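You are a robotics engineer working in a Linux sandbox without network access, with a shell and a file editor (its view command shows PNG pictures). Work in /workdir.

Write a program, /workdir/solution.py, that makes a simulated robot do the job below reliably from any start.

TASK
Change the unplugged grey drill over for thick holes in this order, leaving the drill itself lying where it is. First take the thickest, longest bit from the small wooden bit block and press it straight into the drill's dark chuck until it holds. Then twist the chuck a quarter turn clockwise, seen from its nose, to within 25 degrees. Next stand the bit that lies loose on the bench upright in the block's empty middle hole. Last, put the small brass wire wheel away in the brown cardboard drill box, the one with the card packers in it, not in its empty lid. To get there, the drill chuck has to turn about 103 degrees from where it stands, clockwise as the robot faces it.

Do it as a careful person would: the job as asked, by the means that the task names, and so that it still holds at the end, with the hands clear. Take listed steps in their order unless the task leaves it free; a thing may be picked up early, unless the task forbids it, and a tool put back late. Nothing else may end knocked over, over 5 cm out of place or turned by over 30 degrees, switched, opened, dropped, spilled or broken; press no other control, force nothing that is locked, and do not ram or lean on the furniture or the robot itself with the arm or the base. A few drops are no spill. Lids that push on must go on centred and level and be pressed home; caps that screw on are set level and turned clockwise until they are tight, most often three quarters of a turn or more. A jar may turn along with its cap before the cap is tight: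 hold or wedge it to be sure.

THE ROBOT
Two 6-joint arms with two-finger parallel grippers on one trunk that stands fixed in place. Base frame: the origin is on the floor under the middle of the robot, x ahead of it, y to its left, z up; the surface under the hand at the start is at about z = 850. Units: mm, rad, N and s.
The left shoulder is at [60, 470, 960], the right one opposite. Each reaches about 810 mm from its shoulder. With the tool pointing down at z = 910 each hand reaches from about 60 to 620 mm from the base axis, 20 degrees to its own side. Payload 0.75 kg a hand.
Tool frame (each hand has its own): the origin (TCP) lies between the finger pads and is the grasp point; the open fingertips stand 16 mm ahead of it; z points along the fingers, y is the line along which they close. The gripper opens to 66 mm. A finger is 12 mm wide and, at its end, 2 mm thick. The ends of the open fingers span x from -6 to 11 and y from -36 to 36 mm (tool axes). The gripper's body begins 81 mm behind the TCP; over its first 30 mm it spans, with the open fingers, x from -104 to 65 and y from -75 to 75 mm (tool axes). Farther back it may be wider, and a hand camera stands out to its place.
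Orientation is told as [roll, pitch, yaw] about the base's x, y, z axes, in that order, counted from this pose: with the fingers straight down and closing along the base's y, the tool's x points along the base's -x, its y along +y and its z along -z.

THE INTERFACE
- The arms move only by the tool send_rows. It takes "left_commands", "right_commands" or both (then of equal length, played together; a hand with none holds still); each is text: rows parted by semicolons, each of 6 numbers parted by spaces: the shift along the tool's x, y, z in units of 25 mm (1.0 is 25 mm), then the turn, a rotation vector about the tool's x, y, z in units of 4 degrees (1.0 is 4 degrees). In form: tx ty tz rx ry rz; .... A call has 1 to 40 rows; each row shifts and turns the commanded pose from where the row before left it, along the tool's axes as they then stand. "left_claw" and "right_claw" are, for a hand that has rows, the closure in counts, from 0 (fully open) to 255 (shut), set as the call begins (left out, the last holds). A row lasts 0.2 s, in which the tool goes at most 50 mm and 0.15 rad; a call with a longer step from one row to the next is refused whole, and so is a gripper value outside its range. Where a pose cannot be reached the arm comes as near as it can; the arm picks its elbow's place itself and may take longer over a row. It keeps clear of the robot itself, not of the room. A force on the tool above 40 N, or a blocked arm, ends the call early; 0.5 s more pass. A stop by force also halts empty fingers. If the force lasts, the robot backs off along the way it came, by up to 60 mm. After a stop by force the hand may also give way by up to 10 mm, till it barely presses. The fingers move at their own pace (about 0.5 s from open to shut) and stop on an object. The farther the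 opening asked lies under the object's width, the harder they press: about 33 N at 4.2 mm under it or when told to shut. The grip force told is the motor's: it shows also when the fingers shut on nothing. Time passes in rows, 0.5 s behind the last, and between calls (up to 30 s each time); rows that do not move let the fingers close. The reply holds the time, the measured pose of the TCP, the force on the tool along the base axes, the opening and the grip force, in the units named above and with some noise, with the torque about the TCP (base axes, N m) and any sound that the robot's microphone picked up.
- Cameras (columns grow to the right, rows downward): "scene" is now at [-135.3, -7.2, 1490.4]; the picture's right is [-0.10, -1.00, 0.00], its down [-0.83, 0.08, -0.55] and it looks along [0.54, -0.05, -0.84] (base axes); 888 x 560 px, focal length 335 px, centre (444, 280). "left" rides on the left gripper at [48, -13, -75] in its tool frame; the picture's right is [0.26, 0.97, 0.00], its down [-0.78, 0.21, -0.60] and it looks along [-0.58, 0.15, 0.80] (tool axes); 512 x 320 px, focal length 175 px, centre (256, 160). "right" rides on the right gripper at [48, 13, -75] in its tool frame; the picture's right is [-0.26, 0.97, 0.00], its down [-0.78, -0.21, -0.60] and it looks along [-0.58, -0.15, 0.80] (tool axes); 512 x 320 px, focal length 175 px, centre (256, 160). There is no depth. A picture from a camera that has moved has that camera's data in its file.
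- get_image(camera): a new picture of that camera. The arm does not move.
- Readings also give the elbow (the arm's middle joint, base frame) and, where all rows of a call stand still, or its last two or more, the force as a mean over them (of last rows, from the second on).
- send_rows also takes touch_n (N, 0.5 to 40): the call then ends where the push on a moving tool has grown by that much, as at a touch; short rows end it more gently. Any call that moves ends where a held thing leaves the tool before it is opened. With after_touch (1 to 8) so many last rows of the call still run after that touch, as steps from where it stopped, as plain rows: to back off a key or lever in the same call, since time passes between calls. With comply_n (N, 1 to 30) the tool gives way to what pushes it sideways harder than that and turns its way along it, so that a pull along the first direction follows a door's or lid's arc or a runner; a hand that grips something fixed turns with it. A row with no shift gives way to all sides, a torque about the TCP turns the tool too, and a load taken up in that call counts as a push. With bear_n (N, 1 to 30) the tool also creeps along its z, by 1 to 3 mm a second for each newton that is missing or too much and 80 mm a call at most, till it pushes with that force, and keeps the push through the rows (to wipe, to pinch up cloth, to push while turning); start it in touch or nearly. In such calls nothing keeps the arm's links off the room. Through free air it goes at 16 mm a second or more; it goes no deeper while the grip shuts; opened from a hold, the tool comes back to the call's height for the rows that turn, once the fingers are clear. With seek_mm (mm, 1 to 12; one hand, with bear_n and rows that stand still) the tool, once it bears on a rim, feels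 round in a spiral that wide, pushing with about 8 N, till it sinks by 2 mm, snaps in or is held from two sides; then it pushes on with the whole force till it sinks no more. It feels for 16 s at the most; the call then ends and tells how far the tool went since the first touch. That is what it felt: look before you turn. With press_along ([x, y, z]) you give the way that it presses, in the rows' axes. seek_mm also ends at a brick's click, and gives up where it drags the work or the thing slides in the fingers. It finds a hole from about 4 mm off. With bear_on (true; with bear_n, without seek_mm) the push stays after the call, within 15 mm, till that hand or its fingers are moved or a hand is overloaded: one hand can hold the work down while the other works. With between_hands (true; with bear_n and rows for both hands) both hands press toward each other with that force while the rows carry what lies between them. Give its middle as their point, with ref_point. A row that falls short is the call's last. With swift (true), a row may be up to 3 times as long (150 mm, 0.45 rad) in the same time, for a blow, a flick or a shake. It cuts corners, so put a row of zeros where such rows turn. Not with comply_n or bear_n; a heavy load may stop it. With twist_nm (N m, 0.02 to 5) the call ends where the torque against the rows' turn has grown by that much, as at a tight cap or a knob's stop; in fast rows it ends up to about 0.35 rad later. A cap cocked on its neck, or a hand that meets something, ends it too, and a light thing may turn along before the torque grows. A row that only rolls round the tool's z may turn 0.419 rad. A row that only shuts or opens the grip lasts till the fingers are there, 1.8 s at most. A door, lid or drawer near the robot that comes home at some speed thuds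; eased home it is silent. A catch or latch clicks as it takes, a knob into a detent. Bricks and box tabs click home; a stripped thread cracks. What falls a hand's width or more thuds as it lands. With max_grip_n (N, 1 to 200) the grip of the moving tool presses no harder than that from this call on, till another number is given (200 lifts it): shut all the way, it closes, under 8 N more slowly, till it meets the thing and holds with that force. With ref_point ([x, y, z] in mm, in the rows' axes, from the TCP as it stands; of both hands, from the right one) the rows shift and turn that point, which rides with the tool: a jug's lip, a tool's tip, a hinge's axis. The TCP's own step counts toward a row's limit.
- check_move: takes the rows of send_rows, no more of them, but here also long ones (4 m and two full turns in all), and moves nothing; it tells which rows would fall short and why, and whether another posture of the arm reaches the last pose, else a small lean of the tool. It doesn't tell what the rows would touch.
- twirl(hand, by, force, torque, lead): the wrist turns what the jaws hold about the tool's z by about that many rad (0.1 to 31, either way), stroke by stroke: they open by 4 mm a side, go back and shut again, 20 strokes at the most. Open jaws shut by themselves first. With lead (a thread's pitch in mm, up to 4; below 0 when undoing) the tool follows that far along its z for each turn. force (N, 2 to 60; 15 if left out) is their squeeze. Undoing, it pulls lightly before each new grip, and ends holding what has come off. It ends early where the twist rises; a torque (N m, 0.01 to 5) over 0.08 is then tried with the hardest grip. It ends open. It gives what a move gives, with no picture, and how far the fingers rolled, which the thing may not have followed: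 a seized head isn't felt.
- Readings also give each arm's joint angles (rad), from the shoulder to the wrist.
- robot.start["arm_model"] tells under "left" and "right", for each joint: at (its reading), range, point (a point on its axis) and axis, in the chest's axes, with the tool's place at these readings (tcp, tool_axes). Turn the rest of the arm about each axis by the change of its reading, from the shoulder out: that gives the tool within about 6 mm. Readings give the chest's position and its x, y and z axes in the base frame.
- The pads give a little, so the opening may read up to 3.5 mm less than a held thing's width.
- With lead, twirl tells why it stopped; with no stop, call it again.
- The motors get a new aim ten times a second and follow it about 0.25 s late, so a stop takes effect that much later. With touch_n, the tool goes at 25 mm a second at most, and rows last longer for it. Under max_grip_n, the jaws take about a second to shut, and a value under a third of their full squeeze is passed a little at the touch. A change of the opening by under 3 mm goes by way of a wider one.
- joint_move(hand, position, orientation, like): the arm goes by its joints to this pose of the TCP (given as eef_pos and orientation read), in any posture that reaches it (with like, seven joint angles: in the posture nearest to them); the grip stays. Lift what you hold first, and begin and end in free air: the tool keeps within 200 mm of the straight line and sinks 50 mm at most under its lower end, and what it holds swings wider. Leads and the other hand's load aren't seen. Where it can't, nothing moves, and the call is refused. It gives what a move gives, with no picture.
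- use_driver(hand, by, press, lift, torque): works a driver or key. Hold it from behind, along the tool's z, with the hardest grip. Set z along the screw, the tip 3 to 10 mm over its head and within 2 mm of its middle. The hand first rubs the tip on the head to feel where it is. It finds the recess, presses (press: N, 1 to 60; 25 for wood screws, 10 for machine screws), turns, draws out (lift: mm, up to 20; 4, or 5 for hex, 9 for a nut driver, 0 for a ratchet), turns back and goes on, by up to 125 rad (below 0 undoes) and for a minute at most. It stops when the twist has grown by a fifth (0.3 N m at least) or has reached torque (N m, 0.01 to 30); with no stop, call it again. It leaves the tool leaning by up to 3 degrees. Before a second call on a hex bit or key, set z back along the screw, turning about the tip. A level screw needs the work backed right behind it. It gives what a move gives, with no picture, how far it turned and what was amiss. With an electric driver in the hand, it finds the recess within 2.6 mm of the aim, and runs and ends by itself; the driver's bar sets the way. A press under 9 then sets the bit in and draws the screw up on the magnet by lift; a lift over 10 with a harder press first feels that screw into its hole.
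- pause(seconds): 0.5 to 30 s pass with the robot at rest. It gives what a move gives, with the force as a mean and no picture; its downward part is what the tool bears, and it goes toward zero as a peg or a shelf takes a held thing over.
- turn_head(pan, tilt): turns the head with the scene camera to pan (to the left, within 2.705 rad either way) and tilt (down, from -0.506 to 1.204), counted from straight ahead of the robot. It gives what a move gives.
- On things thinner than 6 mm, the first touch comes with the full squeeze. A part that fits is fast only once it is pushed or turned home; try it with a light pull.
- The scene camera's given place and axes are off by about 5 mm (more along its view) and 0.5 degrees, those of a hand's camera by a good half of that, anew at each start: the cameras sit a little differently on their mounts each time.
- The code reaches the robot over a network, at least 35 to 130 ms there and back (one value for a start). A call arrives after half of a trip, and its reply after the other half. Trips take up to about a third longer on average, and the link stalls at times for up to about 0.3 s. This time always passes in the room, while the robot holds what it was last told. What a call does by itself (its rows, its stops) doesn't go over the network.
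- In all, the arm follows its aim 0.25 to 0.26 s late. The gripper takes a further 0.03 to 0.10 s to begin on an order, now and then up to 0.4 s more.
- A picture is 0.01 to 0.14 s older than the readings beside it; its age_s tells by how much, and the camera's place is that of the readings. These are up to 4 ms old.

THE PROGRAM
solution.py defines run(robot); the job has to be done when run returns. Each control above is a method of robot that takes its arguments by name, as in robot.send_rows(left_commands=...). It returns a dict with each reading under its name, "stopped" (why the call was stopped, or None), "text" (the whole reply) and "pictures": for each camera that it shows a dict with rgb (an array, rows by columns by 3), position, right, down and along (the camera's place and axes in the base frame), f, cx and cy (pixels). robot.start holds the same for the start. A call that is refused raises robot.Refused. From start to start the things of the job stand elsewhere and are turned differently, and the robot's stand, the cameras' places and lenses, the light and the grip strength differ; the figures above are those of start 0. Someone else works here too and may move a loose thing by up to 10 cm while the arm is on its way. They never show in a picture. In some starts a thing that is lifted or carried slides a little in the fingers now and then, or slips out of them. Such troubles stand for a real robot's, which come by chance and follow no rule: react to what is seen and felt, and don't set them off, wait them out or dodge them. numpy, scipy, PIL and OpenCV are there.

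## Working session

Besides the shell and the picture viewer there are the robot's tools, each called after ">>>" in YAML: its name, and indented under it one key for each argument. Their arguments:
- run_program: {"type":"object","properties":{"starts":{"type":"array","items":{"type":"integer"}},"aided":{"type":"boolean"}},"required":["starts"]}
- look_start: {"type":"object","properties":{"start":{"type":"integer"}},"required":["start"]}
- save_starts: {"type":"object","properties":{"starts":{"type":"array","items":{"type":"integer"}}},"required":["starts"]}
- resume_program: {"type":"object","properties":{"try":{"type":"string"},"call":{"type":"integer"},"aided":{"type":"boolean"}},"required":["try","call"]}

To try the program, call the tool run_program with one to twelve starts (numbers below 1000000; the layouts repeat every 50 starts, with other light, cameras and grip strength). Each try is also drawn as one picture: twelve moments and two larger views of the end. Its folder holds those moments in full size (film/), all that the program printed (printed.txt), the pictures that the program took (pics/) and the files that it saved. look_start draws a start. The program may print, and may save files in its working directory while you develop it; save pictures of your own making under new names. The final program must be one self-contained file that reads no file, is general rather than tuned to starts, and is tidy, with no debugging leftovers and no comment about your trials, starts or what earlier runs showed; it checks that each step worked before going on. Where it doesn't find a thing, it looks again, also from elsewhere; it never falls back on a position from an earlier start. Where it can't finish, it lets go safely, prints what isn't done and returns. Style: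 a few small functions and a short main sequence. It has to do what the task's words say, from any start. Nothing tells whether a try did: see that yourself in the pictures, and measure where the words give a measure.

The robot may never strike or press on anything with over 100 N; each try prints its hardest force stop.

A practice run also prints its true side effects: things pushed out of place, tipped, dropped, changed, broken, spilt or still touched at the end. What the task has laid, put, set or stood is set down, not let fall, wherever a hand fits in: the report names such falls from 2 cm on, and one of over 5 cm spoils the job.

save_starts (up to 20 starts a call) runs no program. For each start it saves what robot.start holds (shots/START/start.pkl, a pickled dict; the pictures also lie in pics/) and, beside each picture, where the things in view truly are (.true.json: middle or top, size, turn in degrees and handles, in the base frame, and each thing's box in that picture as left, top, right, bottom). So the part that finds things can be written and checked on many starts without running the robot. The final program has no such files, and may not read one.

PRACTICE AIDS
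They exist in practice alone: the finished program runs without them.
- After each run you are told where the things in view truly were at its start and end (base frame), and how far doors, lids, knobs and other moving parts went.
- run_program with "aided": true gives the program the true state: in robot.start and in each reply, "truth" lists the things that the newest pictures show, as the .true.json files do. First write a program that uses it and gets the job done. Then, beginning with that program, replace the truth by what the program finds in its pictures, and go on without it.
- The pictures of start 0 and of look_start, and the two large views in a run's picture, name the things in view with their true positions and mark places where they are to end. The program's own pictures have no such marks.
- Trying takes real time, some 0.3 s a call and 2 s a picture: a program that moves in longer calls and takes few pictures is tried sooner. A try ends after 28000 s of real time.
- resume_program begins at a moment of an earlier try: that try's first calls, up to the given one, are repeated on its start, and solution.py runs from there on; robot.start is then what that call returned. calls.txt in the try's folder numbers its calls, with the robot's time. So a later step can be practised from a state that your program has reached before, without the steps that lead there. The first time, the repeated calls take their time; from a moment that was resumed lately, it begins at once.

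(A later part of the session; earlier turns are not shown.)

```bash
cd /workdir; cat src/20_view.py src/30_parts.py
```

```text
# ----------------------------------------------------------------- cameras

def proper(axes):
    return Rotation.from_matrix(axes).as_matrix()


def camera_pose(picture):
    axes = np.column_stack([picture["right"], picture["down"], picture["along"]])
    return pose(proper(axes), picture["position"])


def blur(image, sigma):
    return cv2.GaussianBlur(image, None, sigma)


def sample(image, pixels, method=cv2.INTER_LINEAR):
    """The image at these pixels, which come in rows and columns; zero outside of it."""
    return cv2.remap(image, np.float32(pixels), None, method)


class View:
    """A picture with the pose of its camera."""

    def __init__(self, picture, arm, arms):
        self.rgb, self.arm, self.f = np.asarray(picture["rgb"]), arm, picture["f"]
        self.lens = np.array([[self.f, 0, picture["cx"] - 0.5], [0, self.f, picture["cy"] - 0.5], Z])
        self.told = camera_pose(picture)
        self.pose = arm.tool() @ arm.eye() if arm else self.told
        self.hands = {each: (each.q, each.width) for each in arms}
        self.matches = None

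    @property
    def place(self):
        return self.pose[:3, 3]

    def project(self, points):
        seen = (np.asarray(points) - self.place) @ self.pose[:3, :3] @ self.lens.T
        return np.where(seen[..., 2:] > 5, seen[..., :2] / np.maximum(seen[..., 2:], 5), -1e3)

    def hit(self, pixels, height=BENCH):
        """Where the rays through these pixels reach the given height."""
        rays = np.insert(np.asarray(pixels, float), 2, 1, axis=-1) @ (self.pose[:3, :3] @ inv(self.lens)).T
        return self.place + rays * (height - self.place[2]) / rays[..., 2:]

    def from_above(self, image, height=BENCH):
        """The image laid onto a level plane, one pixel to a millimetre: columns are x, rows y."""
        plane = np.column_stack([X, Y, np.append(AREA_CORNER, height) - self.place])
        warp = self.lens @ self.pose[:3, :3].T @ plane
        flat = cv2.warpPerspective(image, warp, AREA_SIZE, flags=cv2.INTER_LINEAR | cv2.WARP_INVERSE_MAP)
        rows, columns = np.ogrid[:AREA_SIZE[1], :AREA_SIZE[0]]
        flat[warp[2, 0] * columns + warp[2, 1] * rows + warp[2, 2] <= 0] = 0
        return flat

    def riding(self, arm):
        """This view as seen from that arm's tool frame."""
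        view = copy(self)
        view.free, view.pose = self.free, inv(arm.tool(self.hands[arm][0])) @ self.pose
        return view

    def cover(self, pieces):
        """The pixels that these convex pieces take up."""
        mask = np.zeros(self.rgb.shape[:2], np.uint8)
        for piece in pieces:
            ahead = piece[(piece - self.place) @ self.pose[:3, 2] > 5]
            if len(ahead):
                cv2.fillConvexPoly(mask, cv2.convexHull(np.int32(self.project(ahead).round())), 1)
        return mask

    @cached_property
    def free(self):
        """One where the robot does not hide the room, else zero."""
        hidden = self.cover(piece for arm, state in self.hands.items()
                            for piece in arm.pieces(*state)[:4 if arm is self.arm else None])
        return np.float32(cv2.erode(1 - hidden, np.ones((7, 7)), borderValue=0))

    @property
    @lru_cache(16)
    def shades(self):
        """Lightness and two colour differences, scaled so that edges count alike in all three."""
        red, green, blue = cv2.split(np.sqrt(np.float32(self.rgb) + 4))
        return cv2.merge([green, 4 * (red - green), 3 * (green - blue)])

    @property
    @lru_cache(16)
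    def tints(self):
        """How olive, light, steely and edgy each pixel is, the bench being zero."""
        red, green, blue = cv2.split(blur(np.float32(self.rgb), 0.6))
        edges = norm(np.hypot(*np.gradient(blur(self.shades, 0.6), axis=(0, 1))))
        tints = cv2.merge([25 * (green - (red + blue) / 2) / (red + 15), 2 * np.log(green + 10),
                           8 * (1.08 * green - red) / (blur(red, 8) + 15), 2 * edges / (blur(edges, 4) + 0.2)])
        return tints - np.median(tints[red > 1.4 * blue + 6], axis=0)

    def grain(self):
        """Features of the bench's surface: their places, pixels and descriptors."""
        red, blue = self.rgb[..., 0].astype(float), self.rgb[..., 2]
        brown = cv2.morphologyEx(np.uint8(red > 1.4 * blue + 6), cv2.MORPH_CLOSE, np.ones((3, 3)))
        mask = cv2.erode(self.from_above(brown), np.ones((9, 9)))
        grey = self.from_above(cv2.cvtColor(self.rgb, cv2.COLOR_RGB2GRAY))
        keys, descriptors = cv2.SIFT_create(contrastThreshold=0.01).detectAndCompute(grey, mask)
        places = np.array([[*(key.pt + AREA_CORNER), BENCH] for key in keys]).reshape(-1, 3)
        return places, self.project(places), descriptors


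class Rig:
    """Both arms and the scene camera, calibrated against each other."""

    SCENE_SPREAD = np.repeat([5, 0.01], 3)
    ARM_SPREAD = np.repeat([4, 0.01, 0.015, 0.06, 3, 0.005], 3)

    def __init__(self, robot):
        self.robot, self.sounds = robot, ""
        self.arms = self.left, self.right = Arm(robot, "left", self.call), Arm(robot, "right", self.call)
        self.errors = np.zeros(42)
        self.views = []
        self.reference = self.reference_grain = None

    def call(self, control, **arguments):
        """Works a control, and notes the readings and sounds in its reply."""
        try:
            reply = getattr(self.robot, control)(**arguments)
        except self.robot.Refused as refusal:
            raise Trouble(refusal) from None
        for arm in self.arms:
            if arm.name + "_eef_pos" in reply:
                arm.note(reply)
        self.sounds += reply.get("heard", "")
        return reply

    def picture(self, arm=None):
        camera = arm.name if arm else "scene"
        self.views.append(View(self.call("get_image", camera=camera)["pictures"][camera], arm, self.arms))
        return self.views[-1]

    def scene(self):
        view = self.picture()
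        if self.reference is None:
            self.reference, self.reference_grain = view, view.grain()
        view.pose = self.reference.pose
        return view

    def look(self, arm):
        """A picture from a hand at rest, which also betters the calibration."""
        self.call("pause", seconds=0.5)
        view = self.picture(arm)
        if self.match(view):
            self.calibrate()
        return view

    def match(self, view):
        """Pairs the bench's grain in a hand's picture with that in the scene picture."""
        places, pixels, descriptors = view.grain()
        known_places, known_pixels, known = self.reference_grain
        if len(places) < 20:
            return False
        pairs = np.array([(a.queryIdx, a.trainIdx) for a, b in cv2.BFMatcher().knnMatch(descriptors, known, k=2)
                          if a.distance < 0.8 * b.distance
                          and norm(places[a.queryIdx] - known_places[a.trainIdx]) < 120])
        if len(pairs) < 20:
            return False
        agree = cv2.findHomography(places[pairs[:, 0], :2], known_places[pairs[:, 1], :2], cv2.RANSAC, 1.5)[1]
        pairs = pairs[agree.ravel() > 0]
        if len(pairs) < 20:
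            return False
        pairs = pairs[::len(pairs) // 150 + 1]
        view.matches = pixels[pairs[:, 0]], known_pixels[pairs[:, 1]]
        return True

    def assume(self, errors):
        """Places all views by these errors, which count in units of their usual spread."""
        scene = errors[:6] * self.SCENE_SPREAD
        for view in self.views:
            if view.arm is None:
                view.pose = self.reference.told @ pose(turn(scene[3:]), scene[:3])
        for arm, own in (self.left, errors[6:24]), (self.right, errors[24:]):
            arm.errors = own * self.ARM_SPREAD
            views = [view for view in self.views if view.arm is arm]
            if views:
                cameras = arm.tool(np.array([view.hands[arm][0] for view in views])) @ arm.eye()
                for view, camera in zip(views, cameras):
                    view.pose = camera

    def calibrate(self):
        def misfit(errors):
            self.assume(errors)
            gaps = [errors]
            for view in self.views:
                if view.matches:
                    seen = view.hit(view.matches[0])
                    blur = np.hypot(0.4, 0.2 * norm(seen - view.place) ** 2 / (view.place[2] - BENCH) / view.f)
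                    gap = (seen - self.reference.hit(view.matches[1]))[:, :2] / blur[:, None]
                    gaps.append((gap / (1 + gap ** 2) ** 0.25).ravel())
            return np.concatenate(gaps)

        self.errors = least_squares(misfit, self.errors, method="lm", ftol=1e-4, max_nfev=1500).x
        self.assume(self.errors)


# ------------------------------------------------------------------- parts

OLIVE, LIGHT, STEELY, EDGY = range(4)
FAINT, CLEAR, STARK = 0.14, 0.22, 0.33  # grades of clearness: the less is known of a place, the more is asked
LYING, LEANING, HANGING = (axes_from(heading(0, slope * DEG), Z) for slope in (0, 30, -127))
REVERSED = pose(turn(X, np.pi), 0)


def clue(tint, start, end, reach):
    """Seen from above, there is more of this tint along a line than at some reach from it."""
    line = np.linspace(start, end, 6)
    return tint, line, line + reach


def ring_clue(tint, radius, other, squash=1.0, part=(0, 330)):
    ring = heading(np.linspace(*part, 12) * DEG)[:, :2] * (squash, 1)
    return tint, radius * ring, other * ring


class Part:
    """A thing to be found.

    shapes: groups of convex pieces; the edge of each group shows in a picture.
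    rests: the ways it can rest, each as height, axes and clues.
    spread: how far it may be shifted and turned, in its own axes, from where the clues put it.
    fluff: convex pieces that take up room but show no edge.
    veil: the radius of a disc at z = 0 that hides the edges behind it.
    """

    def __init__(self, name, shapes, rests, spread, fluff=(), veil=0):
        self.name, self.shapes, self.rests, self.spread, self.veil = name, shapes, rests, np.array(spread), veil
        self.points = np.concatenate([piece for shape in (*shapes, fluff) for piece in shape])
        self.middle = (self.points.min(axis=0) + self.points.max(axis=0)) / 2


def bit(name, radius, length):
    shank, flutes = lathe((0, 0.97 * radius), (-29, 0.97 * radius)), lathe((-29, 0.9 * radius), (3 - length, 0.9 * radius), (-length, 0.3))
    clues = [clue(STEELY, (-4, 0), (8 - length, 0), (0, side * (radius + 3))) for side in (1, -1)]
    clues += [clue(STEELY, (-6, -1), (-16, 1), (22, 0)), clue(STEELY, (6 - length, -1), (16 - length, 1), (-22, 0))]
    part = Part(name, [[shank, flutes]], [(radius, LYING, clues)], (0.3, 3, 4, 0.05, 0.003, 0))
    part.radius, part.length = radius, length
    return part


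def hole(x, side):
    return brick((x - side / 2, x + side / 2), (-side / 2, side / 2), (0, 0))


THICK_BIT, LOOSE_BIT, THIN_BIT = bit("thick bit", 4, 106), bit("loose bit", 3, 94), bit("thin bit", 2, 82)
CHUCK = [lathe((0, 8.7), (6.5, 8.7)), lathe((6.5, 12.1), (15.5, 12.1)), lathe((15.5, 16.7), (43, 16.3))]
DRILL = Part(
    "drill",
    [[*CHUCK, lathe((43, 15), (49, 26.3), (60, 29.7), (110, 34), (200, 34))]],
    [(30, LYING, [*(clue(OLIVE, (56, 22 * side), (150, 27 * side), (0, 16 * side)) for side in (1, -1)),
                  *(clue(STEELY, (6, 2 * side), (38, 10 * side), (0, 16 * side)) for side in (1, -1)),
                  clue(LIGHT, (52, -10), (52, 10), (-16, 0)), clue(STEELY, (195, 0), (190, 85), (45, 0))])],
    (6, 3, 6, 0.04, 0.07, 0))
NOSE = Part("chuck", [CHUCK, [lathe((0, 8.7), (0, 8.7))]], [], (1, 1, 1, 0.005, 0.005, 0))
BLOCK = Part(
    "bit block",
    [[brick((-60, 60), (-20, 20), (-30, 0), 6)], [brick((-60, 60), (-20, 20), (0, 0))], [hole(0, 7)],
     [lathe((0, 1.7), (60, 1.7)) - 42 * X]],
    [(30, np.eye(3), [*(clue(LIGHT, (-52, 14 * side), (52, 14 * side), (0, 16 * side)) for side in (1, -1)),
                      *(clue(LIGHT, (54 * side, -14), (54 * side, 14), (16 * side, 0)) for side in (1, -1)),
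                      clue(OLIVE, (-52, -10), (52, -10), (0, 50))])],
    (4, 4, 0.5, 0.003, 0.003, 0.05))
BRISTLES = [ring_clue(OLIVE, 19, 32, part=(0, 165)), ring_clue(OLIVE, 19, 32, part=(180, 345)),
            ring_clue(OLIVE, 19, 5), ring_clue(STEELY, 7, 32)]
WHEEL = Part(
    "wire wheel",
    [[lathe((5.5, 13.2), (5.5, 13.2))], [lathe((-5.5, 13.2), (-5.5, 13.2)), lathe((-5.5, 3), (-41.5, 3))]],
    [(41.5, np.eye(3), BRISTLES), (7, REVERSED[:3, :3], BRISTLES),
     (23.5, LEANING, [*(clue(OLIVE, (-4, 16 * side), (4, 20 * side), (0, 15 * side)) for side in (1, -1)),
                      *(clue(STEELY, (-21, 0), (-35, 0), (0, 12 * side)) for side in (1, -1)),
                      ring_clue(OLIVE, 19, 60, squash=0.5)])],
    (3, 3, 2, 0.04, 0.02, 0), [lathe((-2, 24), (2, 24))], veil=23)
WALLS = np.array([point for point in brick((-104, 104), (-124, 124), (-74, 0), 8)
                  if abs(point[0]) == 104 or abs(point[1]) == 124])
BOX = Part(
    "drill box",
    [[WALLS[WALLS[:, 2] == 0]], [WALLS]],
    [(74, np.eye(3), [*(clue(EDGY, (-90, 124 * side), (90, 124 * side), (0, -10 * side)) for side in (1, -1)),
                      *(clue(EDGY, (104 * side, -110), (104 * side, 110), (-10 * side, 0)) for side in (1, -1))])],
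    (3, 3, 1, 0.003, 0.003, 0.03), [brick((-104, 104), (-124, 124), (-74, -74))])


# ------------------------------------------------------------------ seeing

def chart(views, grid):
    """The tints at these points, from all views, the sharpest counting most."""
    total, weights = 0, 1e-6
    for view in views:
        pixels = view.project(grid)
        sharpness = view.f * (view.place - grid)[..., 2] / norm(view.place - grid) ** 2
        weight = (sample(view.free, pixels) * np.clip(sharpness, 0, 0.5) ** 2)[..., None]
        total, weights = total + weight * sample(view.tints, pixels), weights + weight
    return np.float32(total / weights)


def candidates(part, views, before=(), near=None, count=6):
    """The poses on the bench that best meet the part's clues, leaving out what was there before."""
    found, pad = [], 125
    low, high = ((200, -570), (740, 570)) if near is None else (near[:2] - 170, near[:2] + 170)
    xs, ys = (np.arange(first - 2 * pad, last + 2 * pad, 2) for first, last in zip(low, high))
    for height, axes, clues in part.rests:
        grid = np.stack(np.meshgrid(xs, ys, BENCH + height), axis=-1)[:, :, 0]
        tints = (chart(views, grid) - chart(before, grid)).transpose(2, 0, 1).copy()
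        grid = grid[pad:-pad, pad:-pad]
        windows = np.lib.stride_tricks.sliding_window_view(tints, grid.shape[:2], axis=(1, 2))
        for yaw in np.arange(0, 360, 4) * DEG:
            score = 1
            for tint, *lines in clues:
                more, less = np.int32(np.round(np.array(lines) @ turn(Z, yaw)[:2, :2].T / 2)) + pad
                contrast = sum(np.tanh(windows[tint, a[1], a[0]] - windows[tint, b[1], b[0]]) for a, b in zip(more, less))
                score = score * np.maximum(contrast / len(more), 0)
            best = np.unravel_index(score.argmax(), score.shape)
            found.append((score[best] ** (1 / len(clues)), pose(turn(Z, yaw) @ axes, grid[best])))
    kept = []
    for score, place in sorted(found, key=lambda entry: -entry[0]):
        if all(norm((place - other)[:3, 3]) > 25 or norm(rotvec(place @ inv(other))) > 2.5 for _, other in kept):
            kept.append((score, place))
    return kept[:count]


def tumbles(part, place, eye):
    """Other poses of a fallen part that look much like this one from afar."""
    if part is WHEEL:
        spot = place[:3, 3] + (eye - place[:3, 3]) * (BENCH + 23 - place[2, 3]) / (eye[2] - place[2, 3])
        return pose(turn(Z, np.arange(0, 360, 15) * DEG) @ LEANING, spot)
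    if part not in (THICK_BIT, LOOSE_BIT):
        return []
    ends = apply(place, [0 * Z, -part.length * Z])
    raised = [ends + (eye - ends) * (rise / (eye - ends)[:, 2])[:, None] for rise in product(range(0, 61, 12), repeat=2)]
    return [ahead(pose(axes_from(a - b, Z), (a + b) / 2), part.length / 2) for a, b in raised]


def outline(part, place, view):
    """Points of the part that make its edges in this view, and the edges' normals in the picture."""
    points, normals = [np.zeros((0, 3))], [np.zeros((0, 2))]
    for shape in part.shapes:
        rims = [rim(piece, place, view) for piece in shape]
        for own, (rim_points, rim_normals, _) in enumerate(rims):
            pixels, shown = view.project(apply(place, rim_points)), np.ones(len(rim_points), bool)
            for other, (_, _, sides) in enumerate(rims):
                shown &= other == own or (pixels @ sides[:, :2].T + sides[:, 2]).max(axis=1) > 0.3
            points.append(rim_points[shown])
            normals.append(rim_normals[shown])
    points, eye = np.concatenate(points), apply(inv(place), view.place)
    crossings = points + (eye - points) * points[:, 2:] / (points - eye)[:, 2:]
    shown = (points[:, 2] * eye[2] > 0) | (norm(crossings) >= part.veil)
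    return points[shown], np.concatenate(normals)[shown]


def rim(piece, place, view):
    """Points round a convex piece as the view has it, their normals, and the lines of its sides."""
    pixels = view.project(apply(place, piece))
    near = np.abs(pixels - view.lens[:2, 2]).max(axis=1) < 900
    if near.sum() < 4:
        return np.zeros((0, 3)), np.zeros((0, 2)), Z[None]
    corners = cv2.convexHull(np.float32(pixels[near]), returnPoints=False).ravel()
    corners = piece[near][[*corners, corners[0]]]
    pixels = view.project(apply(place, corners))
    lengths = norm(np.diff(pixels, axis=0)) + 1e-9
    normals = np.diff(pixels, axis=0)[:, ::-1] * (1, -1) / lengths[:, None]
    along = np.interp(np.arange(0.7, lengths.sum(), 2.5), [0, *lengths.cumsum()], np.arange(len(corners)))
    side = along.astype(int)
    points = corners[side] + (along - side)[:, None] * np.diff(corners, axis=0)[side]
    return points, normals[side], np.column_stack([normals, -(normals * pixels[1:]).sum(axis=1)])


def varied(place, change):
    return place @ pose(turn(change[..., 3:]), change[..., :3])


ACROSS = np.arange(-20, 20.1, 0.25)


def profiles(part, place, view):
    """The picture's edge strength across each outline point, and how these points shift with the pose."""
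    points, normals = outline(part, place, view)
    pixels = np.array([view.project(apply(other, points)) for other in varied(place, 1e-4 * np.eye(7, 6))])
    shifts = ((pixels[:6] - pixels[6]) * normals).sum(axis=-1).T / 1e-4
    lines = pixels[6][:, None] + ACROSS[:, None] * normals[:, None]
    if not len(lines):
        return np.zeros((0, len(ACROSS))), shifts
    sideways = normals[:, None, ::-1] * (1, -1)
    shades = sum(sample(view.shades, lines + step * sideways, cv2.INTER_CUBIC) for step in (-1.5, -0.5, 0.5, 1.5))
    free = sample(view.free, lines)
    slopes = ndimage.gaussian_filter1d(shades, 1.5, axis=1, order=1) * free[..., None]
    edges, reddening = norm(slopes), slopes[..., 1]
    outside = np.roll(ndimage.uniform_filter1d(edges, 12, axis=1), -11, axis=1)
    strength = (1.4 * edges + 0.6 * reddening) / (ndimage.gaussian_filter1d(edges, 6, axis=1) + 2 * outside + 0.6)
    shown = free[:, len(ACROSS) // 2] > 0.5
    return np.where(free > 0.5, strength - 0.35, 0)[shown], shifts[shown]


def climb(score, best, scatter):
    """The peak of a rugged score near best: by drawing ever closer tries, then along each axis."""
    chance = np.random.default_rng(0)
    for _ in range(8):
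        tries = chance.multivariate_normal(best, scatter, 300)
        steps = tries[np.argsort(-score(tries))[:25]] - best
        best, scatter = best + steps.mean(axis=0), 0.8 * steps.T @ steps / len(steps) + 0.2 * scatter
    for axis in np.eye(len(best)):
        tries = best + np.outer(np.linspace(-1.3, 1.3, 81) ** 3, axis)
        best = tries[score(tries).argmax()]
    return best


def fit(part, guess, views, spread=None):
    """The pose near the guess at which the part's outlines lie best on the edges in the views."""
    def score(tries):
        columns = np.clip((tries - change) * spread @ shifts.T * 4 + len(ACROSS) / 2, 0, len(ACROSS) - 1)
        return strength[np.arange(len(strength)), columns.astype(int)].sum(axis=1) - 0.5 * norm(tries) ** 2

    spread, change = part.spread if spread is None else np.array(spread), np.zeros(6)
    for softness, scatter in (8, 1), (3, 0.1), (1, 0.01):
        strength, shifts = map(np.concatenate, zip(*(profiles(part, varied(guess, change * spread), view) for view in views)))
        strength = ndimage.gaussian_filter1d(strength, softness, axis=1)
        change = climb(score, change, scatter * np.eye(6))
    return varied(guess, change * spread)


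def clearness(part, place, views):
    """How well the outlines lie on edges: near zero by chance, near one for a true pose."""
    strength = np.concatenate([profiles(part, place, view)[0][:, len(ACROSS) // 2] for view in views])
    return strength.sum() / (len(strength) + 5)


def right_way_round(part, place, views):
    """A bit's pose or its reverse: the one with the shank where the looks change less along the bit."""
    ends, unrest = (place, ahead(place, -part.length) @ REVERSED), np.zeros(2)
    for view in views:
        across = part.radius * unit(np.cross(place[:3, 2], place[:3, 3] - view.place))
        strips = [view.project(apply(end, span(-4 * Z, -26 * Z, 0.5)) + span(-across, across, 1)[:, None]) for end in ends]
        if all(sample(view.free, strip).min() > 0.5 for strip in strips):
            shades = np.array([sample(view.shades, strip) for strip in strips])
            unrest += norm(ndimage.gaussian_filter1d(shades, 4, axis=2, order=1)).mean(axis=(1, 2))
    if unrest.max() <= 1.2 * unrest.min():
        raise Trouble(f"the ends of the {part.name} cannot be told apart")
    return ends[unrest.argmin()]
```

```bash
cd /workdir; cat src/40_room.py
```

```text
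# -------------------------------------------------------------------- room

class Room(Rig):
    """What is known of the things on the bench, and how the hands get about among them."""

    PARK = (250, 450, 0, 0, 0)
    SURVEY = [(330, 400, 0, 20, 0), (460, 380, -60, 0, 20), (480, 230, -170, 20, 0), (390, 80, -150, 15, 0),
              (290, 200, -110, -15, -15), (280, 50, -30, -10, 0), (330, 250, 30, 0, -20)]
    SIGHT = axes_from(Z - 0.15 * X, X)  # where a hand's camera sees past its fingers

    def __init__(self, robot):
        super().__init__(robot)
        self.places, self.seated = {}, set()
        self.before = self.home = None  # the scene after the last step, and the drill's first place
        self.bare = self.clutter = self.cord = np.zeros((0, 3))
        self.front = self.twisted = 0
        self.chance = np.random.default_rng(0)

    def other(self, arm):
        return self.left if arm is self.right else self.right

    def high_pose(self, arm, x, y, yaw, pitch, roll):
        """A pose well above the bench, mirrored for the right arm."""
        side = 1 if arm is self.left else -1
        axes = Rotation.from_euler("xyz", [side * roll, pitch, side * yaw], degrees=True).as_matrix()
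        return pose(axes @ Arm.FINGERS_DOWN, (x, side * y, BENCH + 225))

    def obstacles(self, arm, but=None):
        other = self.other(arm)
        things = self.points_of(set(self.places) - {but})
        load = [apply(other.tool(), piece) for piece in other.load()]
        return cKDTree(np.concatenate([self.clutter, self.cord, *things, *load, *other.pieces(other.q, other.width)]))

    def clearances(self, pieces, tools, obstacles):
        """How far each piece of a hand is from the obstacles and the bench, at each of these poses."""
        result = []
        for piece in pieces:
            points = piece @ tools[:, :3, :3].transpose(0, 2, 1) + tools[:, None, :3, 3]
            bench = np.maximum(points[..., 2] - BENCH, self.front - points[..., 0])
            result.append(np.minimum(obstacles.query(points, distance_upper_bound=50)[0], bench).min(axis=1))
        return np.array(result)

    def choose(self, options, opening=None, but=None):
        """Of options (cost, arm, poses, ...) the one that is cheapest, with reach and clearance counted in."""
        obstacles = {arm: self.obstacles(arm, but) for arm in self.arms}
        ranked = []
        for cost, arm, tools, *rest in options:
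            q = arm.joints(np.array(tools))
            slack = arm.slack(q).min()
            if slack > 0.02 and np.abs(np.diff(q, axis=0)).max(initial=0) < 1:
                strain = 7 * max(1 - slack / 0.35, 0) ** 2 + 0.1 * norm(q[0] - arm.q)
                ranked.append((cost + strain, arm, np.array(tools), *rest))
        least, best = 150, None
        for cost, arm, tools, *rest in sorted(ranked, key=lambda option: option[0]):
            if cost < least:
                pieces = arm.hand(opening or arm.width) + arm.load()
                cost += 10 * np.exp(-self.clearances(pieces, tools, obstacles[arm]).min(axis=1) / 6).sum()
            if cost < least:
                least, best = cost, (arm, tools, *rest)
        if best is None:
            raise OutOfReach("no pose is both within reach and clear")
        return best

    def travel(self, arm, goal):
        """Goes to the goal by the joints, the shoulder raised on the way as needed; if stopped, a little way back."""
        obstacles, pieces = self.obstacles(arm), arm.hand(arm.width) + arm.load()
        start, end, up = arm.q, arm.joints(goal), -np.eye(6)[1]
        least, best = np.inf, None
        for first, last in sorted(product((0, 0.12, 0.25, 0.45), repeat=2), key=sum):
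            path, cost = arm.path([start + first * up, end + last * up, end]), first + last
            if cost < least:
                cost += 5 * np.exp(-self.clearances(pieces, arm.tool(path), obstacles).min(axis=0)[:-1] / 10).sum()
            if cost < least:
                least, best = cost, path
        try:
            arm.follow(best)
        except Trouble:
            arm.follow(np.array([start, *best[:norm(best - arm.q).argmin()]])[:-4:-1])
            raise

    def park(self, arm):
        self.travel(arm, self.high_pose(arm, *self.PARK))

    def survey(self):
        """Looks over the whole bench with all three cameras."""
        for arm in self.arms:
            self.park(arm)
            arm.relax()
        self.call("turn_head", pan=0, tilt=0.9)
        views = [self.scene()]
        for arm in self.arms:
            for stop in self.SURVEY:
                arm.follow(arm.path([arm.joints(self.high_pose(arm, *stop))]))
                views.append(self.look(arm))
            self.park(arm)
        if min(sum(view.arm is arm for view in self.views if view.matches) for arm in self.arms) < 4:
            raise Trouble("the bench's grain cannot be made out")
        self.bare = np.concatenate([view.hit(view.matches[0]) for view in self.views if view.matches])
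        self.front = np.percentile(self.bare[:, 0], 0.3) - 20
        return views

    def points_of(self, parts):
        return [apply(place, part.points) for part, place in self.places.items() if part in parts]

    def remoteness(self, points, parts=()):
        """How far the points are, seen from above, from bare bench or from these parts."""
        return cKDTree(np.concatenate([self.bare, *self.points_of(parts)])[:, :2]).query(points[:, :2])[0]

    def map_clutter(self):
        """Takes whatever is far from both bare bench and known things to be tall clutter."""
        cells = brick((self.front + 50, 900), (-850, 850), (BENCH, BENCH + 200), 25)
        unknown = cells[self.remoteness(cells, self.places) > 75]
        self.clutter = cells[cKDTree(unknown).query(cells)[0] < 45]

    def map_cord(self):
        """Finds the cells of space that look like cord from every side."""
        grid = np.float32(np.mgrid[200:800:5, -600:400:5, BENCH + 5:BENCH + 200:5].transpose(1, 2, 3, 0))
        thin = empty = 0
        for view in self.views:
            likeness = cv2.dilate(np.minimum(blur(view.tints[..., OLIVE], 0.7), view.tints[..., STEELY] + 0.3), None)
            narrow = likeness - cv2.morphologyEx(likeness, cv2.MORPH_OPEN, np.ones((17, 17)))
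            pixels = view.project(grid.reshape(len(grid), -1, 3))
            empty = empty + sample(view.free * np.clip(2.5 * (1 - likeness), 0, 1), pixels)
            thin = thin + sample(view.free * (narrow > 0.7), pixels)
        cord = ((thin > 2.5) & (empty < 0.95)).reshape(grid.shape[:3])
        strands = ndimage.label(ndimage.binary_dilation(cord), np.ones((3, 3, 3)))[0]
        cord = grid[cord & (np.bincount(strands[cord], minlength=strands.max() + 1) > 60)[strands]]
        things = cKDTree(np.concatenate([self.clutter, *self.points_of(self.places)]))
        self.cord = cord[(things.query(cord)[0] > 10) & (self.remoteness(cord, [DRILL]) < 60)]

    def inspect(self, arm, point, distance, count=2, taken=(), elevations=(50, 65, 80)):
        """Looks at a point from several sides, other than those already taken."""
        views, taken = [], list(taken)
        for _ in range(count):
            options = []
            for azimuth, elevation, spin in product(range(0, 360, 30), elevations, range(10, 360, 45)):
                side = heading(azimuth * DEG, elevation * DEG)
                axes = axes_from(-side, heading(spin * DEG)) @ self.SIGHT.T
                alike = sum(np.exp(-3 * norm(side - other) ** 2) for other in taken)
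                options.append((2 * alike + 0.2 * self.chance.random(), arm, [pose(axes, point + distance * side - axes @ arm.mount[:3, 3])]))
            self.travel(arm, self.choose(options)[1][0])
            views.append(self.look(arm))
            taken.append(unit(views[-1].place - point))
        return views

    def on_ledge(self, views):
        """Where the wheel seems to hang, should it have rolled over the bench's front edge."""
        spots = span(-650 * Y, 650 * Y, 2) + (self.front - 14, 0, BENCH - 25)
        olive = ndimage.uniform_filter1d(chart(views, spots[None])[0, :, OLIVE], 5)
        flanks = np.minimum(np.roll(olive, 9) - np.roll(olive, 17), np.roll(olive, -9) - np.roll(olive, -17))
        return np.tanh(flanks.max()), pose(HANGING, spots[flanks.argmax()])

    def search(self, part, views, guesses, spread=None):
        """Notes the part at the place that these views show best, of guesses that come with a score."""
        self.places.pop(part, None)
        others = cKDTree(np.concatenate([self.clutter, *self.points_of(self.places)]))
        most = 0.45 * CLEAR
        for score, guess in guesses + ([self.on_ledge(views)] if part is WHEEL else []):
            points = apply(guess, part.points)
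            shown = sum(sample(view.free, view.project(points[None])).mean() for view in views)
            if score > most and shown > 0.7 * len(views[:2]) and self.remoteness(points, [BOX]).min() < 40:
                place = fit(part, guess, views, spread)
                score *= clearness(part, place, views)
                if score > most and np.median(others.query(apply(place, part.points))[0]) > 3:
                    most, self.places[part] = score, place
        return part in self.places

    def search_near(self, part, views):
        """Looks for the part round its last place, be it moved or fallen."""
        last = self.places[part]
        spot = apply(last, part.middle)
        if self.search(part, views, candidates(part, views, near=spot)) and self.confirm(part, views, least=STARK):
            return
        fallen = [(0.7, guess) for guess in tumbles(part, last, self.reference.place)]
        fallen += [(score, guess) for view in views for score, place in candidates(part, [view], near=spot)
                   for guess in tumbles(part, place, view.place)]
        self.search(part, views, fallen, (4, 4, 6, 0.07, 0.06, 0))

    def confirm(self, part, views, spread=None, least=CLEAR):
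        """Refines the part's place, and tells whether the views, the last of them too, show it there."""
        place = fit(part, self.places[part], views, spread)
        seen = min(clearness(part, place, views), 1.5 * clearness(part, place, views[-1:])) > least
        if seen:
            self.places[part] = place
        return seen

    def locate(self, part, arm, distance=190, count=2, least=CLEAR):
        """Finds the part from close by: near where it was last, else where the scene has changed, else anywhere."""
        last = self.places.get(part)
        for scope in "near", "wider", "changed", "anywhere":
            if scope in ("changed", "anywhere"):
                views, before = ([self.overview()], [self.before]) if scope == "changed" else (self.survey(), [])
                self.search(part, views, candidates(part, views, before))
            elif last is not None:
                self.places[part] = last
            for again in False, True:
                if part not in self.places:
                    break
                away = distance + 70 if scope == "wider" and not again else distance
                try:
                    views = self.inspect(arm, apply(self.places[part], part.middle), away, count)
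                except OutOfReach:
                    break
                if self.confirm(part, views, least=CLEAR if scope == "anywhere" else least):
                    return views
                if not again:
                    self.search_near(part, views)
            self.places.pop(part, None)
        if last is not None:
            self.places[part] = last
        raise Trouble(f"the {part.name} is nowhere to be seen")

    def overview(self):
        for arm in self.arms:
            self.park(arm)
        return self.scene()
```

```bash
cd /workdir; cat src/50_job.py
```

```text
# --------------------------------------------------------------------- job

PADS = np.array([2.7, 0, 4])  # the middle of the finger pads
FINGERTIPS = np.array([0.8, 0, 13])
HOLE_DEPTH, CHUCK_DEPTH = 22, 13
RUN_UP = 18  # the loose bit comes down this far beside its hole, so as to brush aside a cord that lies over it
TWIST = 94 * DEG
SEATS = {THICK_BIT: (DRILL, ahead(np.eye(4), CHUCK_DEPTH)), LOOSE_BIT: (BLOCK, ahead(REVERSED, HOLE_DEPTH))}


def bit_hold(point, slant, reach):
    """A bit through this point of the tool, its shank slanted from the fingers toward the camera."""
    shank = turn(Y, slant * DEG) @ Z
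    return pose(axes_from(shank, -Z), point + reach * shank)


def take(room, arm, part, views, holds, width):
    """Picks up a part by the best of these holds, each a cost and the part's pose in the tool frame."""
    opening, options = width + 16, []
    for cost, hold in holds:
        goal = room.places[part] @ inv(hold)
        options.append((cost, arm, [ahead(goal, -APPROACH), ahead(goal, -20), goal, shifted(goal, 40 * Z)], hold))
    _, way, hold = room.choose(options, opening, but=part)
    arm.grip(opening)
    room.travel(arm, way[0])
    if not room.confirm(part, [*views, room.look(arm)], (0.5, 0.5, 0.5, 0.01, 0.01, 0), FAINT):
        raise Trouble(f"the {part.name} is no longer where it was")
    goal = room.places[part] @ inv(hold)
    arm.move(ahead(goal, -6))
    arm.settle(goal, FINGERTIPS, 0.7, 6)
    if not width - 4 < arm.grip(0) < width:
        raise Trouble(f"the fingers missed the {part.name}")
    arm.held, arm.hold = part, pose(axes_from(hold[:3, 2], -Z), hold[:3, 3])
    del room.places[part]
    arm.move(shifted(arm.tool(), 40 * Z), 5)


def set_down(room, arm, spots, holder=None):
    """Lays down what the hand holds at the best of these spots, on the bench or in a holder."""
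    part, opening, options = arm.held, min(arm.width + 18, 66), []
    points = np.concatenate(arm.hand(opening)[:2] + arm.load())
    for spot, yaw, pitch, (_, axes, _) in product(spots, range(0, 360, 15), (0, 20, -20), part.rests[-2:]):
        goal = pose(turn(Z, yaw * DEG) @ turn(Y, pitch * DEG) @ axes, spot) @ inv(arm.hold)
        goal[2, 3] += spot[2] - apply(goal, points)[:, 2].min()
        tools = [shifted(goal, 100 * Z), shifted(goal, 50 * Z), goal, ahead(goal, -APPROACH)]
        options.append((abs(pitch - 5) / 10 + room.chance.random(), arm, tools))
    _, (above, _, goal, _) = room.choose(options, opening)
    room.travel(arm, above)
    if holder and not room.confirm(holder, [room.scene(), room.look(arm)], least=FAINT):
        raise Trouble(f"the {holder.name} is no longer where it was")
    arm.move(shifted(goal, 6 * Z))
    arm.settle(goal, PADS, 1, 3)
    if norm(arm.gap(goal, PADS)) > 18:
        raise Trouble(f"something is in the way of the {part.name}")
    room.places[part] = goal @ arm.hold
    arm.grip(opening)
    arm.withdraw()


def lay_aside(room, arm):
    """Lays what the hand holds on a bare spot of the bench in front of its shoulder."""
    spots = room.bare[(room.bare[:, 0] > room.front + 110) & (np.abs(room.bare[:, 1] - 0.7 * arm.shoulder[1]) < 150)]
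    set_down(room, arm, room.chance.permutation(spots)[:20])


def take_lying_bit(room, part):
    views = room.locate(part, room.right, 170, least=STARK)
    room.places[part] = right_way_round(part, room.places[part], views)
    holds = [(slant / 8, bit_hold(FINGERTIPS, slant, reach)) for slant, reach in ((50, 56), (50, 50), (60, 50), (70, 45))]
    take(room, room.right, part, views, holds, 2 * part.radius)


def standing(bit, block, x, views):
    """How clearly a bit is seen to stand in the hole at this x of the block, and its pose."""
    place = fit(bit, ahead(block @ shifted(REVERSED, x * X), HOLE_DEPTH), views, (0.3, 0.3, 0.3, 0.02, 0.02, 0))
    return clearness(bit, place, views), place


def take_thick_bit(room):
    """Takes the thick bit from the block, at the other end from the thin one, or else from the bench."""
    views = room.locate(BLOCK, room.right, 230, 3)
    room.places[BLOCK] = max(room.places[BLOCK], ahead(room.places[BLOCK], 0, np.pi), key=lambda block:
                             standing(THICK_BIT, block, 42, views)[0] + standing(THIN_BIT, block, -42, views)[0])
    score, place = standing(THICK_BIT, room.places[BLOCK], 42, views)
    if score < FAINT:
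        return take_lying_bit(room, THICK_BIT)
    room.places[THICK_BIT] = place
    room.map_cord()
    holds = [(cost, ahead(bit_hold(PADS, 50, reach), 0, spin * DEG))
             for reach, cost in ((55, 0), (70, 2), (85, 4)) for spin in range(0, 360, 10)]
    take(room, room.right, THICK_BIT, views, holds, 8)


def take_wheel(room, views):
    """Takes the wheel by its shank if that points up, else by its rim, slanted so that it can be laid down."""
    spins = np.arange(0, 360, 20) * DEG
    if room.places[WHEEL][2, 2] < -0.5:
        holds = [(slant / 20, ahead(bit_hold(PADS, slant, 32), 0, spin)) for slant in (15, 35, 50) for spin in spins]
        return take(room, room.left, WHEEL, views, holds, 6)
    holds = [(cost, pose(turn(Y, slant * DEG), PADS) @ ahead(REVERSED, 0, spin))
             for slant, cost in ((-60, 2), (-42, 0), (45, 0), (60, 2)) for spin in spins]
    take(room, room.left, WHEEL, views, holds, 50)


def in_box(room, part):
    return part in room.places and all(np.abs((inv(room.places[BOX]) @ room.places[part])[:2, 3]) < (100, 120))


def gauge(room, count):
    """Measures with both hands' cameras just how the bit sits in the right hand."""
    arm = room.right
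    arm.relax()
    views, shank = [room.look(arm)], arm.tool() @ arm.hold
    axis, point = shank[:3, 2], shank[:3, 3]
    sight = axes_from(axis, views[0].place - point)[:, 0]
    views += room.inspect(room.left, point, 145, count, 2 * [sight, -sight] + 3 * [axis, -axis], (25, 40, 55))
    riding = [view.riding(arm) for view in views]
    for spread in (5, 2, 8, 0.04, 0.1, 0), (1, 1, 2, 0.02, 0.02, 0):
        arm.hold = fit(arm.held, arm.hold, riding, spread)
    if clearness(arm.held, arm.hold, riding) < CLEAR:
        raise Trouble(f"the {arm.held.name} is not to be made out in the hand")


def check_seated(room, part):
    """Makes sure by sight that a bit sits at full depth in its holder."""
    holder, seat = SEATS[part]
    room.places[part] = room.places[holder] @ seat
    for _ in range(3):
        views = room.inspect(room.right, apply(room.places[part], -28 * Z), 190)
        if not room.confirm(holder, views):
            del room.places[part]
            views = room.locate(holder, room.right, 230)
        room.places[part] = room.places[holder] @ seat
        if room.confirm(part, views, (0.5, 0.5, 2, 0.025, 0.025, 0), FAINT):
            return
    room.seated.remove(part)
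    raise Trouble(f"the {part.name} does not sit in the {holder.name}")


def at_mouth(arm, mouth, spin, depth, forward=4, lean=0, aside=0):
    """The tool pose for a bit that leans to the x side of a hole's mouth, by the leading point of its end."""
    leading = mouth @ pose(turn(Y, -lean * DEG), (forward, aside, depth))
    return leading @ pose(turn(Z, spin), -arm.held.radius * X) @ inv(arm.hold)


def depth_in_chuck(room):
    """How far the end of the bit in the right hand is past the chuck's mouth."""
    return apply(inv(room.places[DRILL]) @ room.right.tool(), room.right.tip)[2]


def sight_mouth(room, slide=0):
    """Measures chuck and bit anew with both hands' cameras, and tells the bit's depth."""
    arm = room.right
    views = [room.picture(arm), room.picture(room.left)]
    if not room.confirm(DRILL, views, (1.5, 4, 4, 0.02, 0.01, 0)):
        raise Trouble("the drill is no longer where it was")
    room.places[DRILL] = fit(NOSE, room.places[DRILL], views)
    arm.hold = fit(arm.held, arm.hold, [view.riding(arm) for view in views], (2, 1, slide, 0.015, 0.04, 0))
    return depth_in_chuck(room)


def find_mouth(room, roll):
    """Sets the edge of the leaning bit lightly into the chuck's mouth and draws it up till its end slips in."""
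    arm = room.right
    for _ in range(3):
        arm.move(at_mouth(arm, room.places[DRILL], roll, -6, 3, 9), 5)
        sight_mouth(room, slide=4)
        chuck = room.places[DRILL]
        arm.settle(at_mouth(arm, chuck, roll, -1.5, 3, 9), arm.tip, 0.5, 8)
        for forward, sway in (3, 0), (4.5, 0), (5.5, 1), (5.5, -1), (4.5, 0):
            depth = depth_in_chuck(room)
            if depth < 3.5:
                goal = at_mouth(arm, chuck, roll, min(depth + 3.3, 6), forward, 9, sway if depth < 1.2 else 0)
                arm.press(goal, arm.tip, 0.4 * chuck[:3, 2])
        depth = sight_mouth(room)
        if depth > 2.3:
            return depth
        arm.move(shifted(arm.tool(), -7 * chuck[:3, 2]), 3)
    raise Trouble("the thick bit does not find the chuck's mouth")


def press_home(room, roll, depth):
    """Straightens the bit and presses it in, ever harder till it snaps, unless the drill gives way."""
    arm, start = room.right, room.places[DRILL]
    lean, force = 9, 1
    while "snap" not in room.sounds:
        chuck, lean = room.places[DRILL], max(lean - 3, 0)
        if force > 20 or not 1.5 < depth < CHUCK_DEPTH + 5 or (inv(start) @ chuck)[2, 3] > 6:
            raise Trouble("the thick bit does not go home in the chuck")
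        arm.press(at_mouth(arm, chuck, roll, depth + 2, lean=lean), arm.tip, force * chuck[:3, 2])
        before, depth = depth, sight_mouth(room)
        force += 1 if depth < before + 0.7 and not lean else 0.2


def is_fast(room):
    """Tells whether the bit stays in the chuck at a light pull."""
    arm = room.right
    arm.draw_out(10)
    room.locate(DRILL, room.left, 240)
    return norm(apply(inv(room.places[DRILL]) @ arm.tool(), arm.tip) - CHUCK_DEPTH * Z) < 5.5


def insert_thick_bit(room):
    """Brings the bit in the right hand home in the chuck and lets go."""
    arm = room.right
    room.locate(DRILL, room.left, 240)
    if room.home is None:
        room.home = room.places[DRILL]
    keep_drill_in_place(room, room.left)
    room.park(room.left)
    stops = (-20, 6, 9), (3, 5, 9), (CHUCK_DEPTH,)
    _, way, roll = room.choose([((roll - 0.5) ** 2, arm, [at_mouth(arm, room.places[DRILL], roll, *stop) for stop in stops], roll)
                                for roll in np.arange(0, 50, 5) * DEG])
    room.travel(arm, way[0])
    gauge(room, 1)
    sight_mouth(room, slide=4)
    room.sounds = ""
    try:
        press_home(room, roll, find_mouth(room, roll))
    except Trouble:
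        if "snap" not in room.sounds and not is_fast(room):
            raise
    room.seated.add(THICK_BIT)
    arm.grip(28)
    room.park(room.left)
    arm.withdraw()


def chuck_grip(drill, roll, lean, camera):
    """The fingers across the chuck, rolled clockwise from above, the camera behind (1) or before it (-1)."""
    axes = turn(Z, roll * DEG) @ turn(Y, lean * DEG) @ axes_from(-X, camera * Z)
    return drill @ pose(axes, 28 * Z - axes @ (PADS + 3 * Z))


def plan_stroke(room):
    """The grip on the chuck and the angle of the longest handy stroke toward the whole twist."""
    rest, options = (TWIST - room.twisted) / DEG, []
    for strokes, first, lean, camera in product(range(1, max(round(rest / 25), 1) + 1), range(-40, 30, 5), (5, 18, 30), (1, -1)):
        last = first + rest / strokes
        if last < 60:
            grips = [chuck_grip(room.places[DRILL], roll, lean, camera) for roll in np.linspace(first, last, 3)]
            tools = [ahead(grips[0], -APPROACH), *grips, ahead(grips[-1], -APPROACH)]
            options.append((2 * strokes + abs(first + last) / 100, room.right, tools, (first, lean, camera), (last - first) * DEG))
    return room.choose(options, 46)[2:]


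def twist_stroke(room):
    arm = room.right
    grip, angle = plan_stroke(room)
    arm.grip(46)
    room.travel(arm, ahead(chuck_grip(room.places[DRILL], *grip), -APPROACH))
    if not room.confirm(DRILL, [room.look(arm)], (0.3, 3, 3, 0.03, 0.003, 0)):
        return check_seated(room, THICK_BIT)
    drill = room.places[DRILL]
    arm.move(ahead(chuck_grip(drill, *grip), -3))
    arm.settle(chuck_grip(drill, *grip), PADS, 1.2, 4)
    if not 28 < arm.grip(0, 8) < 37:
        raise Trouble("the fingers missed the chuck")
    start = arm.tool()
    arc = np.array([about(drill[:3, 3], turn(drill[:3, 2], part)) @ start for part in span(0, angle, 0.05)[1:]])
    try:
        arm.follow(arm.joints(arc))
    finally:
        room.twisted += rotvec(arm.tool() @ inv(start)) @ drill[:3, 2]
    arm.grip(46)
    arm.withdraw()


def footprint(drill):
    """The drill's middle and heading on the bench."""
    return pose(axes_from(Z, drill[:3, 2]), apply(drill, 135 * Z) * (1, 1, 0))


def body_grip(drill, roll, lean, camera):
    return ahead(chuck_grip(ahead(drill, 40), roll, lean, camera), 3)


def slide_drill(room, arm, goal):
    """Takes the drill by the front of its body and slides it along the bench to this footprint."""
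    options = []
    for grip in product(range(-30, 31, 5), (5, 18, 30, 42), (1, -1)):
        tool = body_grip(room.places[DRILL], *grip)
        if arm.slack(arm.joints(goal @ inv(footprint(room.places[DRILL])) @ tool)) > 0:
            options.append((abs(grip[0]) / 10 + grip[1] / 30, arm, [ahead(tool, -APPROACH), tool], grip))
    _, (above, _), grip = room.choose(options, 66)
    arm.grip(66)
    room.travel(arm, above)
    if not room.confirm(DRILL, [room.look(arm)], (0.3, 3, 3, 0.03, 0.003, 0)):
        return
    tool = body_grip(room.places[DRILL], *grip)
    arm.move(ahead(tool, -25))
    arm.settle(ahead(tool, -22), PADS, 1, 4)
    arm.move(tool, 4)
    if not 56 < arm.grip(0) < 65:
        raise Trouble("the fingers missed the drill")
    arm.move(goal @ inv(footprint(room.places[DRILL])) @ arm.tool(), 5)
    arm.relax()
    arm.grip(66)
    arm.withdraw()


def keep_drill_in_place(room, arm):
    """Slides the drill back if it has crept away on its cord. The hand overshoots, as the drill trails it."""
    for _ in range(2):
        now, home = footprint(room.places[DRILL]), footprint(room.home)
        shift, spin = (home - now)[:3, 3], rotvec(home @ inv(now))
        astray = max(norm(shift), 85 * norm(spin))
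        if astray < 30:
            return
        room.park(room.other(arm))
        try:
            slide_drill(room, arm, pose(turn(spin, 15 / astray) @ home[:3, :3], home[:3, 3] + 15 / astray * shift))
        except OutOfReach:
            return print("The drill has crept to where it cannot be taken.")
        room.places[DRILL] = room.home
        room.locate(DRILL, arm, 240)
        if THICK_BIT in room.seated:
            check_seated(room, THICK_BIT)


def check_hold(arm, view):
    """Raises if the view shows that the bit has slid since it was gauged."""
    riding = view.riding(arm)
    now = fit(arm.held, arm.hold, [riding], (0.5, 1, 4, 0.015, 0.01, 0))
    if norm(riding.project(now[:3, 3]) - riding.project(arm.tip)) > 3.5:
        raise Trouble(f"the {arm.held.name} has slid in the fingers")


def find_hole(room, corner, spin):
    """Dips the edge of the leaning bit into the middle hole and draws it to a corner; tells where the mouth is."""
    arm = room.right
    for aside in 0, 1.2, -1.2:
        mouth = ahead(REVERSED, 0, corner) @ pose(np.eye(3), aside * Y)
        arm.move(shifted(arm.tool(), 6 * Z))
        arm.move(at_mouth(arm, room.places[BLOCK] @ mouth, spin, -9, RUN_UP, 20))
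        arm.settle(at_mouth(arm, room.places[BLOCK] @ mouth, spin, -6, RUN_UP, 20), arm.tip, 1.5, 4)
        view = room.look(arm)
        check_hold(arm, view)
        if not room.confirm(BLOCK, [view], (0.7, 0.7, 1, 0.005, 0.005, 0.012)):
            raise Trouble("the block is no longer where it was")
        mouth = room.places[BLOCK] @ mouth
        arm.settle(at_mouth(arm, mouth, spin, -5, 5, 20), arm.tip, 1.5, 2)
        arm.settle(at_mouth(arm, mouth, spin, -2, 1.5, 20), arm.tip, 0.6, 10)
        for depth, forward in (1.8, 1.5), (2.2, 3), (2.6, 5), (3, 6.5), (4.5, 6.5):
            arm.settle(at_mouth(arm, mouth, spin, depth, forward, 20), arm.tip, 0.8, 2)
        if arm.gap(at_mouth(arm, mouth, spin, 3, 6.5, 20), arm.tip)[2] > 0:
            return mouth
    raise Trouble("the loose bit does not find the hole")


def ways_into_hole(room):
    """The bit should lean to a corner of the hole, away from the cord, and the way that the fingers hold it stiffly."""
    arm, cord = room.right, cKDTree(room.cord)
    for corner, spin in product(np.arange(0, 360, 15) * DEG, repeat=2):
        mouth = ahead(room.places[BLOCK] @ REVERSED, 0, corner)
        tools = [at_mouth(arm, mouth, spin, *stop) for stop in ((-35, RUN_UP, 20), (4, 6, 20), (HOLE_DEPTH - 3, 6.5))]
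        leeway = cord.query(apply(mouth, span((RUN_UP, 0, -10), (RUN_UP, 0, -40), 5)))[0].min()
        cost = 5 * np.cos(2 * corner) ** 2 + 20 * np.exp(-leeway / 5) + 6 * abs(np.cos(spin))
        yield cost, arm, [*tools, ahead(tools[-1], -APPROACH)], corner, spin


def insert_loose_bit(room):
    """Brings the bit in the right hand to the bottom of the middle hole and lets go."""
    arm = room.right
    shown = [(z / 50, arm, [ahead(pose(LYING, (room.front + x, y, BENCH + z)), 0, 30 * DEG) @ inv(arm.hold)])
             for x, y, z in product((120, 160), (-200, -140, -80), (50, 90, 130))]
    room.travel(arm, room.choose(shown)[1][0])
    gauge(room, 2)
    room.park(room.left)
    if apply(inv(arm.hold), FINGERTIPS)[0] > 2.5:
        lay_aside(room, arm)
        raise Trouble("the loose bit sat too near the ends of the fingers")
    room.locate(BLOCK, arm, 230)
    _, tools, corner, spin = room.choose(ways_into_hole(room), 20)
    room.travel(arm, tools[0])
    mouth = find_hole(room, corner, spin)
    for depth in 9, HOLE_DEPTH - 3:
        goal = at_mouth(arm, mouth, spin, depth, 6.5)
        arm.move(goal, 6)
        arm.settle(goal, arm.tip, 2, 3)
        if arm.gap(goal, arm.tip)[2] < -4:
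            raise Trouble("the loose bit does not sink into the hole")
    room.seated.add(LOOSE_BIT)
    arm.grip(20)
    arm.withdraw()
```

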